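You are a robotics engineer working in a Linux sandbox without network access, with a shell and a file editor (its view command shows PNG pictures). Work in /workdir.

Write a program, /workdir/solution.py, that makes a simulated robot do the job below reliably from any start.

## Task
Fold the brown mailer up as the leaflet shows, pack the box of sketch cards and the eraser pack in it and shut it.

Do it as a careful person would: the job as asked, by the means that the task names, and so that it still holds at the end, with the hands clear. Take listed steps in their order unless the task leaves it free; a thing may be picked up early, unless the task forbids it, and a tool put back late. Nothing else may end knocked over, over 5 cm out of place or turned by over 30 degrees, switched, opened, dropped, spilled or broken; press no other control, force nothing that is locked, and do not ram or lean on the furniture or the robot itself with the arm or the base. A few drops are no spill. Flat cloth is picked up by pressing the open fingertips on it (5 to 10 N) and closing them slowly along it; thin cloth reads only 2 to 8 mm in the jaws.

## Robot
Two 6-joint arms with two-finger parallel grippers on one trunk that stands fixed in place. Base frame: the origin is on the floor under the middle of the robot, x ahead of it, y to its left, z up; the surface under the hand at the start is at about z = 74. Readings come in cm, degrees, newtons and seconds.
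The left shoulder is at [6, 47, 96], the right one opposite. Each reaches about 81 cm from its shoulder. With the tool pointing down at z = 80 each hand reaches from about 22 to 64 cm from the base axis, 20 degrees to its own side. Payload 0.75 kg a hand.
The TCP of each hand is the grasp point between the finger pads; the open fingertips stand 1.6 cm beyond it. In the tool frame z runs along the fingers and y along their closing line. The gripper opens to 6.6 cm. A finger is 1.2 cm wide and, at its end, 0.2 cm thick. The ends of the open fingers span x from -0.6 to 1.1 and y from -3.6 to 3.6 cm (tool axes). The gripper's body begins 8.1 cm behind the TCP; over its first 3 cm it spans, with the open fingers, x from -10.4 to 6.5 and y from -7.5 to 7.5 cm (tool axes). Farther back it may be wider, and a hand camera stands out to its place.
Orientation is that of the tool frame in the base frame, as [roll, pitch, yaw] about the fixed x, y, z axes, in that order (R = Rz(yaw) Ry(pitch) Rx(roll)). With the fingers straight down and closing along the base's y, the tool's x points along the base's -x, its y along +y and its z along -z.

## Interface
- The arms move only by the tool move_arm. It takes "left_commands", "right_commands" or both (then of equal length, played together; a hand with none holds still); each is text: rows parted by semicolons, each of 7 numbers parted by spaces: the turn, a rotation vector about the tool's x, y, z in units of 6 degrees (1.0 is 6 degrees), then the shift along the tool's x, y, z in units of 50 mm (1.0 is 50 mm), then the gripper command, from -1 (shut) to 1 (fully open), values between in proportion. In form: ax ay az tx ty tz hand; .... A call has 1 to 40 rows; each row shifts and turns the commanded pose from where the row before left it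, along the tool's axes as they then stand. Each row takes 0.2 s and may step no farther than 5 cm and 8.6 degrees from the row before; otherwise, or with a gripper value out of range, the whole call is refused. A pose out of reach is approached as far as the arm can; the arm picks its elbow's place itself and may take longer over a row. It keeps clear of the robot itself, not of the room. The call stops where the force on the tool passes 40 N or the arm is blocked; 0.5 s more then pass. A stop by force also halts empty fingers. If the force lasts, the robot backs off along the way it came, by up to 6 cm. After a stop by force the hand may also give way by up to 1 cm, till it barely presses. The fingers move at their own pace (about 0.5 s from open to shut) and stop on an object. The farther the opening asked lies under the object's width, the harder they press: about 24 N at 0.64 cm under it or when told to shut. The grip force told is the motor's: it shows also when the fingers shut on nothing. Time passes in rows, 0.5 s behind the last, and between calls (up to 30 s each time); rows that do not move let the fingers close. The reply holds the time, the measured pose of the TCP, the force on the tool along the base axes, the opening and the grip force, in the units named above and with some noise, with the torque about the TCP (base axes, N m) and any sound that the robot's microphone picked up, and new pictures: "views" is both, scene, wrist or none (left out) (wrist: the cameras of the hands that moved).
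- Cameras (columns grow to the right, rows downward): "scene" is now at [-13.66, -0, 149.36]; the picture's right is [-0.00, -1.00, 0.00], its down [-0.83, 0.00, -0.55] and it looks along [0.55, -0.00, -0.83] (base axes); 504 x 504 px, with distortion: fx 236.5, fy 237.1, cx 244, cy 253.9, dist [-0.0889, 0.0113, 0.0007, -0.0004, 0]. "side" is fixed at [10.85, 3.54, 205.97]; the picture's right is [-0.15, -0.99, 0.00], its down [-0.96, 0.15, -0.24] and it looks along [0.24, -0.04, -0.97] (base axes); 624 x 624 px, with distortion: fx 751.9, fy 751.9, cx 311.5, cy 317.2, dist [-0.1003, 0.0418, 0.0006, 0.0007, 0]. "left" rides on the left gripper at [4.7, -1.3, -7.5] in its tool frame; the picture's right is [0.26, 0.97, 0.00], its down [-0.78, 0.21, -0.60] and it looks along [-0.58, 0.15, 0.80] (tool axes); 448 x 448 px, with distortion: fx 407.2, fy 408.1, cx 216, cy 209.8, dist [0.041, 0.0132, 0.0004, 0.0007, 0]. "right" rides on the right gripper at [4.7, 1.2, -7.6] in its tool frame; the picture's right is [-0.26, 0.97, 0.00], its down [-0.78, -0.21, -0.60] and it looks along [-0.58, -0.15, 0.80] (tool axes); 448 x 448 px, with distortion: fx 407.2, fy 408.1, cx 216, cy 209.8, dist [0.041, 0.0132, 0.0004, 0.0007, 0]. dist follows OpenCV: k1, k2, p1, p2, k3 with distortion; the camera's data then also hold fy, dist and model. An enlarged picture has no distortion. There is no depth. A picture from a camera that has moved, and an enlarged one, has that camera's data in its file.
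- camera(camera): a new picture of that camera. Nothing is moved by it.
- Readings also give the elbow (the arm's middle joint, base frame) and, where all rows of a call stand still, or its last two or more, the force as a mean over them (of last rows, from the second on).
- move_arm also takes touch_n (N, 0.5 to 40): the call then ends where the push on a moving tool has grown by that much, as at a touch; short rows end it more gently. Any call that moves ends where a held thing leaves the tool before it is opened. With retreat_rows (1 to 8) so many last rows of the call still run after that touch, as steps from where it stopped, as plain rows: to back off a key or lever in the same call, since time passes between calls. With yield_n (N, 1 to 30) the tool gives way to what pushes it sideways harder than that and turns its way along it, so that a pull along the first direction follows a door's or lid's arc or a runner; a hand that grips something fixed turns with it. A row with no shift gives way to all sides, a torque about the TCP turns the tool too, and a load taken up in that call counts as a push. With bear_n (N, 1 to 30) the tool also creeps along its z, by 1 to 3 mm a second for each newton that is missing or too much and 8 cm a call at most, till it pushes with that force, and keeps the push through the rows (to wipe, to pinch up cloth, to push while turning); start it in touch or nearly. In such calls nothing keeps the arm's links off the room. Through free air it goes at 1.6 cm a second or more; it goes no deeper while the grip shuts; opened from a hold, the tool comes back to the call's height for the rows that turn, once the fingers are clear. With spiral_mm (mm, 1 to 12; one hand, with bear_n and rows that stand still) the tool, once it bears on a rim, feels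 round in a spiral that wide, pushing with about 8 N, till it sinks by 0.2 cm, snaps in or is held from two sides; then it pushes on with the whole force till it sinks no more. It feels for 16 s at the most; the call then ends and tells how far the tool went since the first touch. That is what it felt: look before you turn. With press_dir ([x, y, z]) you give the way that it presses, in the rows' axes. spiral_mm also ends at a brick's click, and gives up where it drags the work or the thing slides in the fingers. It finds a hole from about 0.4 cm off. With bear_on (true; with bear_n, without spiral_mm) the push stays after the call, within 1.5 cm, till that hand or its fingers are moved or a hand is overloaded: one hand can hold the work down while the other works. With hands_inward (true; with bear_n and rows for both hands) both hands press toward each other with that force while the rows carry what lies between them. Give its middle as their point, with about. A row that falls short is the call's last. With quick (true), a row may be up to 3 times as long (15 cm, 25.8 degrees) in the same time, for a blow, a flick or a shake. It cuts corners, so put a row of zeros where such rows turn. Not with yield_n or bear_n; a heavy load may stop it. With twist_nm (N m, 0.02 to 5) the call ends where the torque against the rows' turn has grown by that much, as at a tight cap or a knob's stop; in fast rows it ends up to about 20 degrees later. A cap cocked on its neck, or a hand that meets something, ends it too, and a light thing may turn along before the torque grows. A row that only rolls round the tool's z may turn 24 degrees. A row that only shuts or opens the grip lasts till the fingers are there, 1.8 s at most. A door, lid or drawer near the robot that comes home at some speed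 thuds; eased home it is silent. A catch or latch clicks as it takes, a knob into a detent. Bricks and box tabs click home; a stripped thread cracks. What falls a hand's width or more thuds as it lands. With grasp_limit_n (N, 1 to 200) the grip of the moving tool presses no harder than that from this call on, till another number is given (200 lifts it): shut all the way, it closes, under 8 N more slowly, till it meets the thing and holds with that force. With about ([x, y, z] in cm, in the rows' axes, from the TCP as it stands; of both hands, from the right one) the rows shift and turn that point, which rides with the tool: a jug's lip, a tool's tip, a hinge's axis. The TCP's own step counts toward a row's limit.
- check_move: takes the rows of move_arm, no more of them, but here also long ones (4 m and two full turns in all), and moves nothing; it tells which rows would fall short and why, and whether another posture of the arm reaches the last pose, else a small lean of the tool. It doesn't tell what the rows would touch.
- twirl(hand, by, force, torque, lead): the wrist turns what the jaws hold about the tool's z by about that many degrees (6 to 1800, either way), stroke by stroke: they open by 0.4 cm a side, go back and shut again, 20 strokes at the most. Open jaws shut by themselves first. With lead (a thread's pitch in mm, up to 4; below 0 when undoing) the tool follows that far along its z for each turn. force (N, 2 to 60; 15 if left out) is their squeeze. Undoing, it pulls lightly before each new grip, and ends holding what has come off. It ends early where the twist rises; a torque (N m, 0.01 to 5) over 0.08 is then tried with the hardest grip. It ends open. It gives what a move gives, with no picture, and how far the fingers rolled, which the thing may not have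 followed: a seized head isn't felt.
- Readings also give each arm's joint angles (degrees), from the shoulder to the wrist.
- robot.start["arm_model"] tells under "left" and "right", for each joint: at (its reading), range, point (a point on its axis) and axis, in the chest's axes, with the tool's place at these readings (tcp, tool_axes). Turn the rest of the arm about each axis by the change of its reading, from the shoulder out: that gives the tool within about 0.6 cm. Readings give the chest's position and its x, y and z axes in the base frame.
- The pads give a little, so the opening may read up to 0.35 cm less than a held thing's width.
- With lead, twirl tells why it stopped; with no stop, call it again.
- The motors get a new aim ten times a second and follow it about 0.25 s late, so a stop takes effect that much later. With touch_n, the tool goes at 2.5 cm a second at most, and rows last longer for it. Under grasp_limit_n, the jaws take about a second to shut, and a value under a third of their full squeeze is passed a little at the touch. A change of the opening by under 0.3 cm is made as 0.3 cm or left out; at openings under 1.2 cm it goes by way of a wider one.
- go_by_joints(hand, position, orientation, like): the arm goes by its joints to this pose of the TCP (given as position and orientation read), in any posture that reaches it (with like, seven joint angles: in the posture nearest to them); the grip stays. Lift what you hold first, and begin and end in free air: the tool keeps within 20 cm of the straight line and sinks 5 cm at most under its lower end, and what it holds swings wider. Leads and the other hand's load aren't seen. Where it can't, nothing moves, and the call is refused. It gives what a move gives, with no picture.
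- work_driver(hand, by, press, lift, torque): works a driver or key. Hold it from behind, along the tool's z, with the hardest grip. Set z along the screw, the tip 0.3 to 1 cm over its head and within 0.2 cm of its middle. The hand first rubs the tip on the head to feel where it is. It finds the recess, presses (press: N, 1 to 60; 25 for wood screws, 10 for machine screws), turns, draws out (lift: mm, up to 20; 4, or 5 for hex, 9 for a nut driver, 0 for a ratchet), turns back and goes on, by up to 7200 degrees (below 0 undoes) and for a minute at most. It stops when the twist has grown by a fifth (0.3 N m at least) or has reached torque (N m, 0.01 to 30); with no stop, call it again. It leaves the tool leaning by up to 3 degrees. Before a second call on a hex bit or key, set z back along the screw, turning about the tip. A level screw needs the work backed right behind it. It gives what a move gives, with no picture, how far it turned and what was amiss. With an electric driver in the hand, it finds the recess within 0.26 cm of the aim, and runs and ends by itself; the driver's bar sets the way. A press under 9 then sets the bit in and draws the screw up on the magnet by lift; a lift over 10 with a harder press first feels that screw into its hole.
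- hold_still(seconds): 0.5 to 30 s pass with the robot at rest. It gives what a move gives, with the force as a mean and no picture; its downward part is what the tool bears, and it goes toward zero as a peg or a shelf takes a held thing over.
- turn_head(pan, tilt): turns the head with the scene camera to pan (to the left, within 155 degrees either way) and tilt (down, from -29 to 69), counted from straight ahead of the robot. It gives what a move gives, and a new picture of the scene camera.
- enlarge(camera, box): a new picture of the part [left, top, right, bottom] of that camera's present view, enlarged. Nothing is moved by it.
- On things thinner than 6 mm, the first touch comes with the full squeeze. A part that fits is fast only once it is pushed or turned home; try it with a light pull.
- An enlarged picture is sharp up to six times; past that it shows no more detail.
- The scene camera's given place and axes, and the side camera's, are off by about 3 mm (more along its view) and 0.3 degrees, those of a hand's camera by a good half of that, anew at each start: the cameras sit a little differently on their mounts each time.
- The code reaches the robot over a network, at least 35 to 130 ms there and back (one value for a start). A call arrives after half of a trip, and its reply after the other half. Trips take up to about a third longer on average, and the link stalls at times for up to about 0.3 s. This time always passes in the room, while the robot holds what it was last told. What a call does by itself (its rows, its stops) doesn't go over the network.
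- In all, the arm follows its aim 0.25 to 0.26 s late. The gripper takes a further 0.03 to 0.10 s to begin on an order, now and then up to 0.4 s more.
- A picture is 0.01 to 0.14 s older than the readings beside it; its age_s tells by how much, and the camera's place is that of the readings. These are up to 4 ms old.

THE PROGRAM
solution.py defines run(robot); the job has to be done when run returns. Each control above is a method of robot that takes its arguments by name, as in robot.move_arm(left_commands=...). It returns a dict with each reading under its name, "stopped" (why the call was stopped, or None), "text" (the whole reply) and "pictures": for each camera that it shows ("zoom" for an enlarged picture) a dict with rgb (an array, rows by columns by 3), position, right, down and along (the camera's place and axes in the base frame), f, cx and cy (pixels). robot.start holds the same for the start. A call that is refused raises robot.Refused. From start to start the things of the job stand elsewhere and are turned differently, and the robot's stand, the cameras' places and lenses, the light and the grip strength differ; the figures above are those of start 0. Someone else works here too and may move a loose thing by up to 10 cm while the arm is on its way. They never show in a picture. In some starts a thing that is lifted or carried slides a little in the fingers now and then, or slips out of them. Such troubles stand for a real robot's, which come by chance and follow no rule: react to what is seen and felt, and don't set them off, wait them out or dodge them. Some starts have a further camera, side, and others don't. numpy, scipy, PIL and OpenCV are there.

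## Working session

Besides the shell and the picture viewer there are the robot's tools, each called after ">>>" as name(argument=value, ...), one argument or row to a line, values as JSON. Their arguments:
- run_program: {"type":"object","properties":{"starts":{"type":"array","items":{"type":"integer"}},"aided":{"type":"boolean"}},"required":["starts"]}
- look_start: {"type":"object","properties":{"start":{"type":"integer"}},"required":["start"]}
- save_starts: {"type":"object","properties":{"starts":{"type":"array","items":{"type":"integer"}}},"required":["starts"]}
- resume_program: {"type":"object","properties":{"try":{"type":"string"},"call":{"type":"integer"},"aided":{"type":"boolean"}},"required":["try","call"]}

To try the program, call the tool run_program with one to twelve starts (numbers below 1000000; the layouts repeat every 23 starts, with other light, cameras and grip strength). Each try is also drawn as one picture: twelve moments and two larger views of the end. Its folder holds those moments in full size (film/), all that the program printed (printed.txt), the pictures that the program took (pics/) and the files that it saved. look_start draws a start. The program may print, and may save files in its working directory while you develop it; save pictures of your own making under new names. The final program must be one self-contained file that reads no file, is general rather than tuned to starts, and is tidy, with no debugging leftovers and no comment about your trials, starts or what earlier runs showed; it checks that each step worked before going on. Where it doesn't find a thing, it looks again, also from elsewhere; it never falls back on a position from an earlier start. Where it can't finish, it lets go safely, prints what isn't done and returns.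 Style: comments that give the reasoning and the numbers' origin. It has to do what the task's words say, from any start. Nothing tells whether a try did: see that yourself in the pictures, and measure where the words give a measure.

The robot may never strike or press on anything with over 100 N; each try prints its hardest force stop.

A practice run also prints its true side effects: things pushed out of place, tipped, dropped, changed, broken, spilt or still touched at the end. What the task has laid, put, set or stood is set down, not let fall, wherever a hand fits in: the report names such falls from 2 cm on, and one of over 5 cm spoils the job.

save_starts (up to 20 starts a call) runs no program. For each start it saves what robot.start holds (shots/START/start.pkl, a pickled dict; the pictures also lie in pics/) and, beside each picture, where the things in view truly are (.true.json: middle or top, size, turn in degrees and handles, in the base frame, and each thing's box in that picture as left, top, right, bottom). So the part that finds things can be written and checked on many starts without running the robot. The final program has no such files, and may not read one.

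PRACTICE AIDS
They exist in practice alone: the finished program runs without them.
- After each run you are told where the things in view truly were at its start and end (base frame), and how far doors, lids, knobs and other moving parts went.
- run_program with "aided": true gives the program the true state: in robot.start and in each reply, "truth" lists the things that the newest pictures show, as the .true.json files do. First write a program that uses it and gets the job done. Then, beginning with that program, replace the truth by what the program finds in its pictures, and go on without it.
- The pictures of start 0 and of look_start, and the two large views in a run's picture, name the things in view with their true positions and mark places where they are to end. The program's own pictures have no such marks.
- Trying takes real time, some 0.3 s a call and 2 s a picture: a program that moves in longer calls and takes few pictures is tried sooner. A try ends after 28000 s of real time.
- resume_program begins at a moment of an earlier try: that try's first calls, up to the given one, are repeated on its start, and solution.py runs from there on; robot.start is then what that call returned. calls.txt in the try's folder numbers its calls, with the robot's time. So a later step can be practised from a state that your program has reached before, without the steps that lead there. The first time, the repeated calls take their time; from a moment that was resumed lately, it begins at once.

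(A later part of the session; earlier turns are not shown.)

```bash
cd /workdir; cat src/a_geom.py src/b_model.py src/c_arm.py
```

```text
"""Fold the brown mailer as its leaflet shows, pack the sketch cards and the eraser pack, and shut it.

The program keeps a model of the mailer: its pose on the table and the angle of each crease. Every
motion is worked out from that model, and after every step the model is fitted to a new picture; a
step is repeated till the picture shows it done. The arms and cameras are first calibrated on the
flat blank. Heights, leans and grips of the hands are chosen so that the hand's body, its cameras and
its wrist clear the table and the other panels, within the ranges of the joints.
"""

import contextlib
import re
from functools import partial

import cv2
import numpy as np
from scipy.optimize import least_squares
from scipy.spatial.transform import Rotation

LEFT, RIGHT = 1, -1                     # a side is the sign of y (or v) on it
SIDES = (LEFT, RIGHT)
NAME = {LEFT: "left", RIGHT: "right"}
X, Y, Z = np.eye(3)
TABLE = 74.0                            # height of the table top
PLATE_X, PLATE_TOP = 18.3, 82.2         # the front edge of the robot's own plate, which the arms stand on


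class Trouble(Exception):
    """A step did not work; the text says what is not done."""


# ---------------------------------------------------------------------------
# Geometry (cm and degrees; poses are 4 x 4 matrices)
# ---------------------------------------------------------------------------

def sin(a):
    return np.sin(np.radians(a))


def cos(a):
    return np.cos(np.radians(a))


def norm(v):
    return float(np.linalg.norm(v))


def unit(v):
    return np.asarray(v, float) / norm(v)


def turn(axis, degrees):
    return cv2.Rodrigues(unit(axis) * np.radians(degrees))[0]


def turn_vector(R):
    """The rotation vector of R, in degrees."""
    return np.degrees(Rotation.from_matrix(R).as_rotvec())


def pose(p, R=np.eye(3)):
    T = np.eye(4)
    T[:3, :3], T[:3, 3] = R, p
    return T


def inv(T):
    return pose(-T[:3, :3].T @ T[:3, 3], T[:3, :3].T)


def apply(T, points):
    return np.asarray(points, float) @ T[:3, :3].T + T[:3, 3]


def about(point, R):
    """The motion that turns by R about a point."""
    return pose(point - R @ np.asarray(point, float), R)


def nudge(x, centre=np.zeros(3)):
    """A shift x[:3] with a turn by the rotation vector x[3:6] about centre."""
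    R = cv2.Rodrigues(np.radians(np.asarray(x[3:6], float)))[0]
    return pose(x[:3] + centre - R @ centre, R)


def flat_pose(x, y, z, yaw):
    return pose([x, y, z], turn(Z, yaw))


def yaw_of(T):
    return float(np.degrees(np.arctan2(T[1, 0], T[0, 0])))


def shares(count):
    """The ends of count equal parts of the way from 0 to 1."""
    return (np.arange(count) + 1) / count


def between(A, B, f):
    R = cv2.Rodrigues(np.radians(turn_vector(A[:3, :3].T @ B[:3, :3])) * f)[0]
    return pose(A[:3, 3] + (B[:3, 3] - A[:3, 3]) * f, A[:3, :3] @ R)


# ---------------------------------------------------------------------------
# The mailer. Its frame lies on the table under the middle of the floor:
# u from the front wall to the lid, v to the left, w up. The outline was
# measured in an enlarged picture of the flat blank, to about 0.3 mm.
# ---------------------------------------------------------------------------

CARD = 0.25             # thickness of the board
HALF_U = 5.9            # middle of the floor to the front and back creases
HALF_V = 9.3            # middle of the floor to the side creases
EAR_V = 9.0             # the ears' creases
WING_V = 8.27           # the lid wings' creases
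TUCK_U = 22.65          # the tuck flap's crease
RIM_TOP = 5.6           # height of a finished side wall


class Panel:
    def __init__(self, parent, hinge, axis, outline):
        self.parent = parent
        self.hinge = np.array([*hinge, CARD / 2])
        self.axis = np.array(axis, float)       # positive angles fold the panel in
        self.outline = np.array(outline, float)


def make_panels():
    """Panels by name, each after its parent; those of one side as (name, side)."""
    def both_v(half):
        return half + [(u, -v) for u, v in half[::-1]]

    def both_u(half):
        return half + [(-u, v) for u, v in half[::-1]]

    panels = {
        "floor": Panel(None, (0, 0), Z, both_v([(-HALF_U, HALF_V), (HALF_U, HALF_V)])),
        "front": Panel("floor", (-HALF_U, 0), Y, both_v(
            [(-5.9, 9.0), (-11.2, 9.0), (-11.2, 1.1), (-10.65, 0.95), (-10.25, 0.55), (-10.1, 0.01)])),
        "back": Panel("floor", (HALF_U, 0), -Y, both_v([(5.9, 9.0), (11.2, 9.0)])),
        "lid": Panel("back", (11.2, 0), -Y, both_v([(11.2, 8.27), (22.65, 8.27)])),
        "tuck": Panel("lid", (22.65, 0), -Y, both_v(
            [(22.65, 7.73), (25.14, 7.73), (25.95, 7.56), (26.67, 7.1), (27.15, 6.4), (27.33, 5.52)])),
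    }
    ear = [(6.2, 9.0), (6.2, 14.02), (6.57, 14.42), (9.4, 14.42), (10.8, 11.97), (11.0, 9.0)]
    for s in SIDES:
        for name, parent, crease, outline in (
                ("outer", "floor", HALF_V, both_u([(5.9, 9.3), (6.06, 9.9), (6.06, 14.65)])),
                ("rim", ("outer", s), 14.65, both_u([(5.62, 14.65), (5.62, 15.3)])),
                ("inner", ("rim", s), 15.3, both_u(
                    [(5.62, 15.3), (5.33, 20.35), (4.3, 20.35), (4.05, 20.66), (2.15, 20.66), (1.9, 20.35)])),
                ("front ear", "front", EAR_V, [(-u, v) for u, v in ear]),
                ("back ear", "back", EAR_V, ear),
                ("wing", "lid", WING_V,
                 [(11.45, 8.27), (11.58, 8.9), (11.97, 9.62), (12.64, 10.36), (13.7, 11.18), (14.9, 11.9),
                  (16.3, 12.56), (20.43, 12.56), (22.0, 8.27)])):
            panels[name, s] = Panel(parent, (0, s * crease), s * X, np.array(outline) * [1, s])
    return panels


PANELS = make_panels()
SLOTS = [np.array([(1.87, 8.43), (4.3, 8.43), (4.3, 8.89), (1.87, 8.89)]) * [a, b]
         for a in (1, -1) for b in (1, -1)]


def panel_frames(angles):
    """For each panel, the motion from where it lies in the flat blank to where it is folded."""
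    frames = {}
    for name, panel in PANELS.items():
        frames[name] = np.eye(4) if panel.parent is None else \
            frames[panel.parent] @ about(panel.hinge, turn(panel.axis, angles.get(name, 0.0)))
    return frames


def folded(name, angles, u, v, above=0.0):
    """Where a point of a panel lies when folded; above counts from the middle of the board."""
    return apply(panel_frames(angles)[name], [u, v, CARD / 2 + above])


def lift(outline, w):
    return np.c_[outline, np.full(len(outline), w)]


# ---------------------------------------------------------------------------
# The arms
# ---------------------------------------------------------------------------

TIP = pose([0.25, 0.0, 1.55])   # the middle of the fingertips, in the tool frame
OPEN = 6.6
DOWN = np.diag([-1.0, 1.0, -1.0])
# Measured on the arms: friction leaves each joint so many degrees behind its aim,
# the arm's weight puts it off by so many more, and it gives one radian to so many N m.
JOINT_LAG = np.array([0.28, 0.66, 0.45, 0.13, 0.12, 0.35])
JOINT_SAG = np.array([0.0, -0.6, 0.1, 0.0, -0.3, 0.0])
JOINT_STIFFNESS = np.array([65, 230, 220, 20, 95, 8])


def aim(side, out=0.0, back=0.0, spin=0.0):
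    """A hand's orientation, mirrored for the right hand.

    From fingers down and closing along v, the hand spins about the vertical
    (at -90 the fingers close along u and the hand camera looks inward). Then
    the wrist leans back (to +u) and out (to the hand's own side).
    """
    return turn(X, -side * out) @ turn(Y, back) @ turn(Z, side * spin) @ DOWN


def mirrored(side, T):
    """The pose for either hand that matches the left hand's pose T."""
    return np.diag([1, side, 1, 1]) @ T @ np.diag([1, side, 1, 1])


def shifted(T, by):
    return pose(by) @ T


class Hand:
    """One arm. Its poses are those of the fingertips' middle, where they truly are."""

    def __init__(self, side, start):
        self.side, self.name = side, NAME[side]
        model = start["arm_model"][self.name]
        chest = pose(start["chest position"], np.array(start["chest axes"]).T)
        # The model lists seven joints, of which one has no axis.
        self.real = [k for k, axis in enumerate(model["axis"]) if norm(axis) > 0.5]
        self.at = np.array(model["at"])[self.real]
        self.limits = np.array(model["range"])[self.real]
        self.points = apply(chest, model["point"])[self.real]
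        self.axes = np.array([unit(model["axis"][k]) for k in self.real]) @ chest[:3, :3].T
        tool = Rotation.from_matrix(np.array(model["tool_axes"]).T).as_matrix()
        self.home = chest @ pose(model["tcp"], tool) @ TIP
        self.offsets = np.zeros(6)      # true joint angles minus their readings
        self.mount = np.eye(4)          # the hand camera's true pose in the frame of its given one
        self.opening = start[self.name + "_opening"]
        self.sag = JOINT_SAG.copy()
        self.read(start)
        self.adopt(self.forward(self.q_read + self.sag))

    def forward(self, q, jacobian=False):
        T, axes, points = np.eye(4), [], []
        for axis, point, angle in zip(self.axes, self.points, q - self.at):
            axes.append(T[:3, :3] @ axis)
            points.append(apply(T, point))
            T = T @ about(point, turn(axis, angle))
        T = T @ self.home
        if not jacobian:
            return T
        return T, np.vstack([np.cross(axes, T[:3, 3] - np.array(points)).T, np.array(axes).T])

    def inverse(self, goal, q):
        """The joint angles near q that reach goal, or come closest (damped Newton steps)."""
        weight = np.array([1, 1, 1, 20, 20, 20])        # a radian counts as the hand's length
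        for _ in range(60):
            T, J = self.forward(q, True)
            miss = weight * np.r_[goal[:3, 3] - T[:3, 3], np.radians(turn_vector(goal[:3, :3] @ T[:3, :3].T))]
            if norm(miss) < 1e-3:
                break
            J = J * weight[:, None]
            step = np.linalg.solve(J.T @ J + (0.02 + norm(miss)) * np.eye(6), J.T @ miss)
            q = q + np.degrees(step) * min(1.0, 0.3 / np.abs(step).max())
        return q

    def posture(self, goal):
        """The joint angles for goal that lie within the joints' ranges, with the wrist bent down."""
        q = self.q_goal + self.offsets
        for f in shares(4):
            q = self.inverse(between(self.goal, goal, f), q)
        if q[4] < 0:
            q = q * [1, 1, 1, 1, -1, 1] + [0, 0, 0, 180, 0, 180]
        return self.inverse(goal, (q + 180) % 360 - 180)

    def swing(self, goal):
        """Waypoints to goal, on a straight line, that turn the hand the way round that its joints allow."""
        start, first, last = self.goal, self.q_goal + self.offsets, self.posture(goal)
        count = int(np.abs(last - first).max() / 25) + 1
        return [pose(between(start, goal, f)[:3, 3], self.forward(first + (last - first) * f)[:3, :3])
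                for f in shares(count)]

    def read(self, reply):
        R = Rotation.from_euler("xyz", reply[self.name + "_orientation"], degrees=True).as_matrix()
        self.reading = pose(reply[self.name + "_position"], R) @ TIP
        # The pose is given more finely than the joint angles.
        self.q_read = self.inverse(self.reading, np.array(reply[self.name + "_joint angles"])[self.real])
        self.width = reply[self.name + "_opening"]
        self.force = np.array(reply[self.name + "_force"])

    def adopt(self, sent):
        """Go on from the present pose; sent is the pose that the robot takes for commanded."""
        self.sent, self.q_goal = sent, self.q_read
        self.way, self.push = np.zeros(6), np.zeros(3)

    @property
    def now(self):
        return self.forward(self.q_read + self.offsets)

    @property
    def goal(self):
        return self.forward(self.q_goal + self.offsets)

    @property
    def lag(self):
        """From where the fingertips are to where they are meant to be."""
        return self.goal[:3, 3] - self.now[:3, 3]

    def command(self, goal, opening, push):
        """The pose to ask for, so that the fingertips get to goal and push with a force there.

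        Each joint is aimed ahead by its friction, its sag and its share of the push.
        """
        q = self.inverse(goal, self.q_goal + self.offsets) - self.offsets
        self.way = np.clip(self.way + (q - self.q_goal) / 0.1, -1, 1)       # the way each joint last turned
        torques = push @ self.forward(q + self.offsets, True)[1][:3] / 100
        self.q_goal, self.opening, self.push = q, opening, push
        return self.forward(q + self.sag + JOINT_LAG * self.way + np.degrees(torques / JOINT_STIFFNESS))


def row(A, B, opening):
    """The row of move_arm that takes the fingertips from A to B."""
    step = TIP @ inv(A) @ B @ inv(TIP)
    return [*turn_vector(step[:3, :3]) / 6, *step[:3, 3] / 5, np.clip(2 * opening / OPEN - 1, -1, 1)]


def split(starts, aims):
    """Add aims (for each hand a pose and an opening) in between, as a row may span 5 cm and 8.6 degrees."""
    parted = []
    for ends in aims:
        rows = [row(A, *end) for A, end in zip(starts, ends)]
        parts = 1 + int(max(max(norm(r[:3]) / 1.4, norm(r[3:6]) / 0.97) for r in rows))
        parted += [[(between(A, B, f), opening) for A, (B, opening) in zip(starts, ends)] for f in shares(parts)]
        starts = [B for B, _ in ends]
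    return parted


def finger(T, opening, way):
    """The hand's pose that puts one finger, the one on the side of the direction way, at T."""
    return T @ pose([0, -np.sign(T[:3, 1] @ way) * opening / 2, 0])


class Arms:
    """Both arms, moved together."""

    def __init__(self, robot):
        self.robot = robot
        self.hands = {s: Hand(s, robot.start) for s in SIDES}
        self.carrying = None            # the side of a hand that carries a thing

    def __getitem__(self, side):
        return self.hands[side]

    def move(self, paths, grip=None, push=None, speed=3.5, rest=0, free=False, **options):
        """Move the hands through their waypoints together, by up to speed cm a row.

        paths gives each moving side a pose or a list of them. grip gives sides the
        opening, and push the force that they are to exert, as one value or one for
        each waypoint; both last till they are changed. After a move that ends free,
        what is left of the miss is taken for sag.
        """
        def listed(value):
            return value if isinstance(value, list) else [value]

        grip, push = grip or {}, push or {}
        sides = [s for s in SIDES if s in paths or s in grip or s in push]
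        tracks = {s: [[self[s].goal] + listed(paths.get(s, [])), [self[s].push] + listed(push.get(s, [])),
                      [self[s].opening] + listed(grip.get(s, []))] for s in sides}
        rows = {s: [] for s in sides}
        for k in range(max(2, *(len(p) for s in sides for p in tracks[s])) - 1):
            ends = {s: [p[min(i, len(p) - 1)] for p in tracks[s] for i in (k, k + 1)] for s in sides}
            # A row takes at most 6 N more push, 2.5 cm of the jaws' way (their own pace) and 6.5 degrees of turn.
            count = max(max(norm(B[:3, 3] - A[:3, 3]) / speed, norm(G - F) / 6, abs(b - a) / 2.5,
                            norm(turn_vector(A[:3, :3].T @ B[:3, :3])) / min(6.5, 8 * speed))
                        for A, B, F, G, a, b in ends.values())
            count = max(1, int(np.ceil(count - 1e-6)))
            for s, (A, B, F, G, a, b) in ends.items():
                rows[s] += [(between(A, B, f), a + (b - a) * f, F + (G - F) * f) for f in shares(count)]
        reply = self.play({s: r + r[-1:] * (rest + free) for s, r in rows.items()}, options)
        for s in sides if free else ():
            self[s].sag = self[s].sag + 0.4 * np.clip(self[s].q_goal - self[s].q_read, -0.6, 0.6)
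        return reply

    def play(self, stages, options):
        """Send stages (pose, opening, push) as rows, 40 to a call."""
        sides = list(stages)
        aims = [[(self[s].command(*stage[k]), stage[k][1]) for k, s in enumerate(sides)]
                for stage in zip(*stages.values())]
        for _ in range(60):
            aims = split([self[s].sent for s in sides], aims)
            batch, commands = aims[:40], {}
            for k, s in enumerate(sides):
                starts = [self[s].sent] + [r[k][0] for r in batch]
                commands[NAME[s] + "_commands"] = "; ".join(
                    " ".join("%.5f" % n for n in row(A, *r[k])) for A, r in zip(starts, batch))
            try:
                reply = self.robot.move_arm(**commands, **options)
            except self.robot.Refused as refusal:
                for s in sides:
                    self[s].adopt(self[s].sent)
                raise Trouble("a move was refused: %s" % refusal)
            for hand in self.hands.values():
                hand.read(reply)
            why = reply["stopped"] or ""
            # Card that springs off a finger ends the call as a lost load does; the rows go on from there.
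            sprung = re.match(r"stopped in row (\d+).*left the tool", why)
            for k, s in enumerate(sides):
                self[s].sent = self[s].reading if why else batch[-1][k][0]
            short = [text for key, text in reply.items() if key.startswith(("left hand", "right hand"))]
            if short or why and (self.carrying or not sprung):
                for s in sides:
                    self[s].adopt(self[s].reading)
                raise Trouble("a move was cut short: %s" % (why or short[0]))
            for s in set(SIDES) - set(sides) if sprung else ():
                self.renew_hold(s)
            aims = aims[int(sprung.group(1)) - 1 if sprung else 40:]
            if not aims:
                return reply
        raise Trouble("a move was stopped again and again")

    def renew_hold(self, side):
        """A stop may also take the push off a hand that stands still; a firm one shows above the joints' friction."""
        hand, push = self[side], self[side].push
        if norm(push) > 10 and -hand.force @ unit(push) < 0.5 * norm(push):
            hand.sent = hand.reading
            self.play({side: [(hand.goal, hand.opening, f * push) for f in shares(3)]}, {})

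    def settle(self):
        """A stop may leave the commanded poses elsewhere than noted; in free air the miss shows where."""
        for hand in self.hands.values():
            if norm(hand.lag) > 0.6:
                hand.adopt(hand.forward(hand.q_read + hand.sag))
```

```bash
cd /workdir; cat src/d_vision.py src/d_w_fit.py
```

```text
# ---------------------------------------------------------------------------
# Pictures
# ---------------------------------------------------------------------------

class View:
    """A picture with its lens and the camera's given pose."""

    def __init__(self, picture):
        self.rgb = np.asarray(picture["rgb"])
        self.size = self.rgb.shape[0]
        self.f = np.array([picture["f"], picture.get("fy", picture["f"])], float)
        self.centre = np.array([picture["cx"], picture["cy"]], float)
        self.dist = picture.get("dist")
        axes = np.array([picture["right"], picture["down"], picture["along"]], float).T
        self.given = pose(picture["position"], Rotation.from_matrix(axes).as_matrix())
        self.pose = self.given
        smooth = cv2.GaussianBlur(self.rgb.astype(np.float32), (0, 0), 1.0)
        total = smooth.sum(2) + 12
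        self.bright = total / 3
        self.warm = (smooth[..., 0] - smooth[..., 1]) / total      # brown card high, green table low
        self.cool = (smooth[..., 2] - smooth[..., 1]) / total
        self.brown = self.warm - 0.8 * self.cool        # high for card alone: green, grey and white come out alike

    def pixels(self, Q):
        """Where points in the camera's frame show, by OpenCV's lens model."""
        p = Q[..., :2] / np.maximum(Q[..., 2:], 0.5)
        if self.dist is not None:
            k1, k2, p1, p2, k3 = self.dist
            x, y = p[..., 0], p[..., 1]
            r = np.minimum(x * x + y * y, 2.5)
            gain = 1 + r * (k1 + r * (k2 + r * k3))
            p = np.stack([x * gain + 2 * p1 * x * y + p2 * (r + 2 * x * x),
                          y * gain + 2 * p2 * x * y + p1 * (r + 2 * y * y)], -1)
        return p * self.f + self.centre

    def project(self, points):
        return self.pixels(apply(inv(self.pose), points))

    def sixteenths(self, points, scale=1.0):
        """Pixels in the form that OpenCV draws with."""
        return np.round(np.clip((self.project(points) + 0.5) * scale - 0.5, -5e3, 5e3) * 16).astype(np.int32)

    def covered(self, outlines, scale=1.0):
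        """A mask of the pixels that lie within some outlines in space."""
        drawn = np.zeros((round(self.size * scale),) * 2, np.uint8)
        for outline in outlines:
            cv2.fillPoly(drawn, [self.sixteenths(outline, scale)], 1, shift=4)
        return drawn > 0

    def borrowed(self, other, mask):
        """A mask of another enlarged view from the same place, as it lies in this one."""
        K, L = (np.array([[v.f[0], 0, v.centre[0]], [0, v.f[1], v.centre[1]], [0, 0, 1]]) for v in (self, other))
        H = K @ self.given[:3, :3].T @ other.given[:3, :3] @ np.linalg.inv(L)
        return cv2.warpPerspective(mask.astype(np.uint8), H, (self.size, self.size)) > 0


def sample(image, px):
    """The image's values at some pixels; NaN outside it."""
    px = px.astype(np.float32)
    return cv2.remap(image, px[..., 0], px[..., 1], cv2.INTER_LINEAR,
                     borderMode=cv2.BORDER_CONSTANT, borderValue=(np.nan,) * 4)


def blank_rim():
    """Points along the flat blank's cut edges, with their outward normals."""
    scale, shift = 20, np.array([14, 22])
    mask = np.zeros((45 * scale, 45 * scale), np.uint8)
    outlines = [p.outline for p in PANELS.values()] + SLOTS
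    for k, outline in enumerate(outlines):
        cv2.fillPoly(mask, [np.round((outline + shift) * scale * 16).astype(np.int32)], int(k < len(PANELS)), shift=4)

    def card(points):
        cell = np.round((points + shift) * scale).astype(int)
        return mask[cell[:, 1], cell[:, 0]] > 0

    points, normals = [], []
    for outline in outlines:
        for a, b in zip(outline, np.roll(outline, -1, 0)):
            count = int(norm(b - a) / 0.35)
            if count < 2:
                continue
            along = a + (b - a) * ((np.arange(count) + 0.5) / count)[:, None]
            for n in unit([b[1] - a[1], a[0] - b[0]]) * np.array([[1], [-1]]):
                cut = card(along - 0.15 * n) & ~card(along + 0.15 * n) & ~card(along + 0.3 * n)
                points += list(along[cut])
                normals += [n] * int(cut.sum())
    return lift(np.array(points), CARD), lift(np.array(normals), 0)


RIM_POINTS, RIM_NORMALS = blank_rim()


def warmth_levels(view):
    """The warmth of the table and of the card, as the two clusters of the well lit pixels."""
    values = view.warm[view.bright > 0.5 * np.percentile(view.bright, 70)][::7]
    low, high = np.percentile(values, [3, 97])
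    for _ in range(8):
        middle = (low + high) / 2
        low, high = np.median(values[values <= middle]), np.median(values[values > middle])
    return float(low), float(high)


# How things differ from the table in warmth and coolness, as read off pictures of them.
GREY = (0.075, 0.035)       # all that is grey or white: the robot, the leaflet, the box of cards
BLUE = (-0.12, 0.155)       # the eraser pack


class Palette:
    """The colours of table and card in one camera, from a view of the flat blank; each camera has its own cast."""

    def __init__(self, view):
        lit = view.bright > 0.5 * np.percentile(view.bright, 70)
        table, card = (lit & (np.abs(view.warm - level) < 0.02) for level in warmth_levels(view))
        self.warm, self.cool, self.bright, self.brown = (
            float(np.median(image[table])) for image in (view.warm, view.cool, view.bright, view.brown))
        self.card_brown = float(np.median(view.brown[card])) - self.brown

    def card(self, view):
        """1 where the view shows card (or wood), -1 where not."""
        return np.clip(5 * ((view.brown - self.brown) / self.card_brown - 0.6), -1, 1)

    def tinted(self, view, tint=(0.0, 0.0), within=0.04):
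        """The same for a colour that differs from the table's by tint in warmth and coolness."""
        off = np.hypot(view.warm - self.warm - tint[0], view.cool - self.cool - tint[1])
        return np.clip(3 * (1 - off / within), -1, 1)

    def clear(self, view):
        """Where no part of the robot, which is grey or nearly black, hides the work."""
        light = view.bright / self.bright
        robot = (light < 0.85) & (self.tinted(view, GREY, 0.05) > 0)
        robot |= (light < 0.45) & (self.tinted(view, GREY, 0.09) > 0)       # in the dark, colours are less sure
        robot = cv2.morphologyEx((robot & (self.card(view) < 0)).astype(np.uint8), cv2.MORPH_OPEN, np.ones((7, 7)))
        return cv2.dilate(robot, np.ones((7, 7))) == 0


def match_rim(view, C, reach, levels):
    """Seek the blank's edges within reach pixels of where the pose C (blank in camera) shows them.

    Returns the points on the blank, where they are seen, and the edge's normal there.
    """
    low, high = levels
    P = RIM_POINTS.copy()
    P[((inv(C)[:3, 3] - P) * RIM_NORMALS).sum(1) > 0, 2] = 0       # a cut face that shows ends at the table
    Q = apply(C, P)
    px = view.pixels(Q)
    along = view.pixels(apply(C, P + 0.05 * np.cross(Z, RIM_NORMALS))) - px
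    n = along[:, ::-1] * [1, -1] / (np.linalg.norm(along, axis=1)[:, None] + 1e-9)
    n *= np.sign((n * (view.pixels(apply(C, P + 0.05 * RIM_NORMALS)) - px)).sum(1))[:, None]
    shown = (Q[:, 2] > 3) & (px > 3).all(1) & (px < view.size - 3).all(1)
    P, px, n = P[shown], px[shown], n[shown]
    if not len(P):
        return P, px, n
    steps = np.arange(-reach - 2, reach + 2.1, 0.5)
    line = px[:, None] + steps[None, :, None] * n[:, None]
    warm, bright = sample(view.warm, line), sample(view.bright, line)
    middle, dark = (low + high) / 2, 0.3 * np.percentile(view.bright, 70)
    edge = (warm[:, :-8] > middle) & (warm[:, 8:] < middle) & (warm[:, :-8] - warm[:, 8:] > 0.35 * (high - low)) \
        & (np.minimum(bright[:, :-8], bright[:, 8:]) > dark)
    slope = np.nan_to_num(warm[:, 2:-6] - warm[:, 6:-2]) * edge
    peak = (slope > 0.8 * slope.max(1, keepdims=True)) \
        & (np.abs(np.arange(slope.shape[1]) - slope.argmax(1)[:, None]) < 5)
    offset = (slope * peak * steps[4:-4]).sum(1) / ((slope * peak).sum(1) + 1e-9)
    found = slope.max(1) > 0
    return P[found], (px + offset[:, None] * n)[found], n[found]


def blank_edges(view, M, slide):
    """The edge points of the flat blank in a view, as match_rim gives them, from a guess M of its pose.

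    The guess may be slide pixels off: its outline is first slid over the picture, then fitted ever closer.
    """
    C = inv(view.pose) @ M
    levels = low, high = warmth_levels(view)
    seen = np.clip((view.warm - (low + high) / 2) / (high - low) * 3, -1, 1) \
        * (view.bright > 0.4 * np.percentile(view.bright, 70))
    drawn = np.full((view.size + 2 * slide,) * 2, -1, np.float32)
    for panel in PANELS.values():
        Q = apply(C, lift(panel.outline, CARD))
        if Q[:, 2].min() > 2:
            cv2.fillPoly(drawn, [np.round(np.clip(view.pixels(Q), -5e3, 5e3) + slide).astype(np.int32)], 1)
    score = cv2.matchTemplate(drawn, seen.astype(np.float32), cv2.TM_CCORR)
    dy, dx = np.degrees((np.array(np.unravel_index(score.argmax(), score.shape)) - slide) / view.f[0])
    C = nudge([0, 0, 0, dy, -dx, 0]) @ C
    for reach in (25, 18, 12, 8, 5, 4, 3):
        P, px, n = match_rim(view, C, reach, levels)
        if len(P) < 30:
            return P[:0], px[:0], n[:0]
        Q = apply(C, P)
        fit = least_squares(lambda x: ((view.pixels(apply(nudge(x, Q.mean(0)), Q)) - px) * n).sum(1), np.zeros(6),
                            loss="cauchy", f_scale=max(0.5, reach / 5), x_scale=[1, 1, 1, 3, 3, 3], max_nfev=20)
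        C = nudge(fit.x, Q.mean(0)) @ C
    good = np.abs(fit.fun) < 1.5
    return P[good], px[good], n[good]


GRID = 0.4          # cell size of maps of the table
GRID_X, GRID_Y = np.meshgrid(np.arange(-10, 105, GRID), np.arange(-75, 75, GRID), indexing="ij")


def from_above(view, image, z=TABLE):
    """An image of the view as a map of the plane at height z."""
    return np.nan_to_num(sample(image.astype(np.float32), view.project(np.dstack([GRID_X, GRID_Y, 0 * GRID_X + z]))))


def seek(seen, outlines, yaws):
    """Try a flat shape at every place of a map, and at some turns; a band of 2 cm round it must not show its colour.

    Returns the best pose and its score, which is 1 where all agrees.
    """
    half, best = int(np.linalg.norm(np.vstack(outlines), axis=1).max() / GRID) + 6, (None, -np.inf)
    for yaw in yaws:
        drawn = np.zeros((2 * half + 1,) * 2, np.float32)
        for outline in outlines:
            px = (outline @ turn(Z, yaw)[:2, :2].T / GRID + half)[:, ::-1]
            cv2.fillPoly(drawn, [np.round(px).astype(np.int32)], 1)
        score = cv2.matchTemplate(seen, (2 * drawn - cv2.dilate(drawn, np.ones((11, 11)))) / drawn.sum(), cv2.TM_CCORR)
        cell = tuple(np.add(np.unravel_index(score.argmax(), score.shape), half))
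        if score.max() > best[1]:
            best = flat_pose(GRID_X[cell], GRID_Y[cell], TABLE, yaw), float(score.max())
    return best


# ---------------------------------------------------------------------------
# Fitting the half folded mailer, and the things to be packed, to a picture
# ---------------------------------------------------------------------------

NAMES = list(PANELS)
CREASES = NAMES[1:]
OUTLINES = [(k, PANELS[name].outline) for k, name in enumerate(NAMES)]
CHART_SCALE, CHART_SHIFT = 20, np.array([14, 23])


def chart_of_blank():
    """A map of the flat blank that holds each panel's number, and -1 beside them."""
    chart = np.full((46 * CHART_SCALE,) * 2, -1, np.int16)
    for k, outline in OUTLINES + [(-1, slot) for slot in SLOTS]:
        cv2.fillPoly(chart, [np.round((outline + CHART_SHIFT) * CHART_SCALE * 16).astype(np.int32)], k, shift=4)
    return chart


CHART = chart_of_blank()


def owner(points):
    """The number of the panel that each point of the flat blank belongs to."""
    cell = np.clip((points[..., :2] + CHART_SHIFT) * CHART_SCALE + 0.5, 0, len(CHART) - 1).astype(int)
    return CHART[cell[..., 1], cell[..., 0]]


def mailer_lines():
    """Short pieces of the cut edges (on both faces) and of the creases.

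    Each has its panel, its middle, its span, and the normals of the two faces that meet in it.
    """
    pieces = []
    for k, outline in OUTLINES + [(0, slot) for slot in SLOTS]:
        corners = lift(outline, CARD / 2)
        for a, b in zip(corners, np.roll(corners, -1, 0)):
            count = int(np.ceil(norm(b - a) / 0.8))
            for p in a + (b - a) * ((np.arange(count) + 0.5) / count)[:, None]:
                out = np.cross(unit(b - a), Z)
                out = out if owner(p - 0.1 * out) == k else -out
                beyond = owner(p + 0.1 * out)
                if beyond >= 0 and NAMES[beyond] == PANELS[NAMES[k]].parent:
                    pieces.append((k, p, (b - a) / count, Z, -Z, True))
                elif beyond < 0 or PANELS[NAMES[beyond]].parent != NAMES[k]:
                    pieces += [(k, p + face * CARD / 2, (b - a) / count, face, out, False) for face in (Z, -Z)]
    return [np.array(column) for column in zip(*pieces)]


LINE_PANEL, LINE_MIDDLE, LINE_SPAN, LINE_FACE, LINE_OUT, LINE_IS_CREASE = mailer_lines()


def frames_of(M, angles):
    return M @ np.array(list(panel_frames(angles).values()))


def outlines_of(frames):
    return [apply(frames[k], lift(outline, CARD / 2)) for k, outline in OUTLINES]


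def hidden(frames, eye, points):
    """Whether a panel lies between the eye and each point."""
    R, t = frames[:, :3, :3], frames[:, None, :3, 3]
    start, way = (points - t) @ R, (eye - points) @ R
    share = (CARD / 2 - start[..., 2]) / (way[..., 2] + 1e-9)
    met = owner(start + share[..., None] * way) == np.arange(len(frames))[:, None]
    return (met & (share * np.linalg.norm(eye - points, axis=1) > 0.3)).any(0)


class Evidence:
    """What a view says about a shape: where it has edges of each direction, and where the shape's colour.

    Scores count the cm of edge and the square cm of area that agree with the picture, less those that do not.
    """
    TURNS = 12

    def __init__(self, view, colour, known, point):
        self.view, self.eye, self.known = view, view.pose[:3, 3], known
        self.scale = view.f[0] / apply(inv(view.pose), point)[2]        # pixels to a cm
        self.colour = cv2.resize((colour * known).astype(np.float32), None, fx=0.5, fy=0.5,
                                 interpolation=cv2.INTER_AREA)
        slopes = [[cv2.Sobel(image, cv2.CV_32F, *way) / 8 for way in ((1, 0), (0, 1))]
                  for image in (np.log(view.bright + 10), 3 * view.brown)]
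        self.sharp = []
        for a in np.arange(self.TURNS) * 180 / self.TURNS:
            across = np.sqrt(sum((gx * sin(a) - gy * cos(a)) ** 2 for gx, gy in slopes))
            across = np.maximum(0, across - 0.8 * cv2.GaussianBlur(across, (0, 0), 4))     # drops soft shadows
            # An edge counts up to 0.8, and a line drawn where there is none costs 0.2.
            self.sharp.append(((across / (across + 0.04) - 0.2) * known).astype(np.float32))
        self.soften(1.5)

    def soften(self, pixels):
        self.edges = np.array([cv2.GaussianBlur(image, (0, 0), pixels).ravel() for image in self.sharp])

    def lines(self, ends):
        """The lines are drawn into one image, so that an edge counts once however many of them lie on it."""
        px = self.view.sixteenths(ends)
        turns = np.round(np.arctan2(*(px[:, 1] - px[:, 0]).T[::-1]) / np.pi * self.TURNS) % self.TURNS
        drawn = np.zeros((self.view.size,) * 2, np.uint8)
        for k in np.unique(turns):
            cv2.polylines(drawn, px[turns == k], False, int(k) + 1, 2, shift=4)
        at = np.flatnonzero(drawn > 0)
        return float(self.edges[drawn.ravel()[at] - 1, at].sum()) / self.scale / 2

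    def area(self, outlines):
        return float(self.colour[self.view.covered(outlines, 0.5)].sum()) * 4 / self.scale ** 2


def climb(score, x, strides, rounds):
    """Change one number at a time for as long as the score rises; each round halves the strides."""
    x = np.array(x, float)
    best = score(x)
    for share in 0.5 ** np.arange(rounds):
        for _ in range(6):
            before = best
            for stride in np.diag(strides) * share:
                for way in (stride, -stride):
                    reached = best
                    for _ in range(12):
                        tried = score(x + way)
                        if tried <= best:
                            break
                        x, best = x + way, tried
                    if best > reached:
                        break
            if best < before + 0.3:
                break
    return x, best


def moved(M, x):
    """The pose M, slid by x[0] and x[1] along its own axes and turned by x[2]."""
    return M @ flat_pose(x[0], x[1], 0, x[2])


def mailer_score(evidence, M, angles):
    """How well the lines of the model that face the camera, and its area, agree with the picture."""
    frames = frames_of(M, angles)
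    R, t = frames[LINE_PANEL, :3, :3], frames[LINE_PANEL, :3, 3]
    middles, spans = np.einsum("nij,nj->ni", R, LINE_MIDDLE) + t, np.einsum("nij,nj->ni", R, LINE_SPAN)
    sight = np.einsum("nij,ni->nj", R, evidence.eye - middles)
    bent = np.abs([angles.get(name, 0) for name in NAMES]) > 25       # a flatter crease hardly shows
    shown = (bent[LINE_PANEL] | ~LINE_IS_CREASE) & (((sight * LINE_FACE).sum(1) > 0) | ((sight * LINE_OUT).sum(1) > 0))
    shown[shown] = ~hidden(frames, evidence.eye, middles[shown])
    ends = np.stack([middles - spans / 2, middles + spans / 2], 1)[shown]
    return evidence.lines(ends) + 0.7 * evidence.area(outlines_of(frames))


def fit_pose(evidence, M, angles):
    """The mailer's rough pose, with its creases as they are, and what the score has gained by it."""
    evidence.soften(2.5)
    x, best = climb(lambda x: mailer_score(evidence, moved(M, x), angles), np.zeros(3), [1, 1, 3], 3)
    return moved(M, x), best - mailer_score(evidence, M, angles)


def fit_mailer(evidence, M, expected, creases):
    """The mailer's pose and angles. The creases named may have any angle, the others have changed little."""
    def score(M, angles):
        """Where the picture cannot tell, as for a hidden panel, the expected angle wins."""
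        doubts = [(0.06 if name in creases else 0.25) * min(abs(angles[name] - expected[name]), 25) for name in CREASES]
        return mailer_score(evidence, M, angles) - sum(doubts)

    def variants(angles, name, stride):
        """The narrow rim shows too little; it is taken to bend as much as the inner wall."""
        names = [name, ("rim", name[1])] if name[0] == "inner" else [name]
        return [{**angles, **dict.fromkeys(names, a)} for a in range(-32 if "ear" in name[0] else 0, 106, stride)]

    def refine(M, angles, names, stride):
        x, best = climb(lambda x: score(moved(M, x), {**angles, **dict(zip(names, x[3:]))}),
                        [0, 0, 0] + [angles[name] for name in names],
                        stride * np.array([0.07, 0.07, 0.2] + [1] * len(names)), 2)
        return moved(M, x), {**angles, **dict(zip(names, x[3:]))}, best

    def scan(M, angles):
        """Try the first crease over its whole range, each time with the best angles for the others."""
        evidence.soften(1.5)
        states = variants(angles, creases[0], 5)
        for name in creases[1:]:
            states = [max(variants(state, name, 8), key=partial(score, M)) for state in states]
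        states = sorted(states, key=partial(score, M))[-4:] + [angles]
        return max((refine(M, state, creases, 4) for state in states), key=lambda fit: fit[2])[:2]

    angles = expected
    for _ in range(3):
        M, before = fit_pose(evidence, M, angles)[0], angles
        if creases:
            M, angles = scan(M, angles)
        if max(abs(angles[name] - before[name]) for name in CREASES) < 12:
            break
    for blur, stride in ((1.5, 3), (0.6, 1)):
        evidence.soften(blur)
        M, angles, _ = refine(M, angles, [name for name in CREASES if name[0] != "rim"], stride)
    return M, angles


CORNERS = np.array([(a, b, c) for a in (-0.5, 0.5) for b in (-0.5, 0.5) for c in (0, 1)])
# A box's four sides and its top, each wound round its outward normal.
FACES = np.array([(0, 1, 3, 2), (4, 6, 7, 5), (0, 4, 5, 1), (2, 3, 7, 6), (1, 5, 7, 3)])


def faces_of(A, size, eye):
    """The faces of a small box that are turned to the eye."""
    faces = apply(A, CORNERS * size)[FACES]
    return faces[(np.cross(faces[:, 1] - faces[:, 0], faces[:, 2] - faces[:, 1]) * (eye - faces[:, 0])).sum(1) > 0]


def fit_box(evidence, A, size):
    """A small box's pose on the plane that it lies on, from the guess A, and its score."""
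    def score(x):
        faces = faces_of(moved(A, x), size, evidence.eye)
        ends = np.stack([faces, np.roll(faces, -1, 1)], 2).reshape(-1, 2, 3)
        return evidence.lines(ends) + evidence.area(faces)

    x = np.zeros(3)
    for blur, stride in ((3, 0.6), (1, 0.1)):
        evidence.soften(blur)
        x, best = climb(score, x, stride * np.array([1, 1, 12]), 3)
    return moved(A, x), best
```

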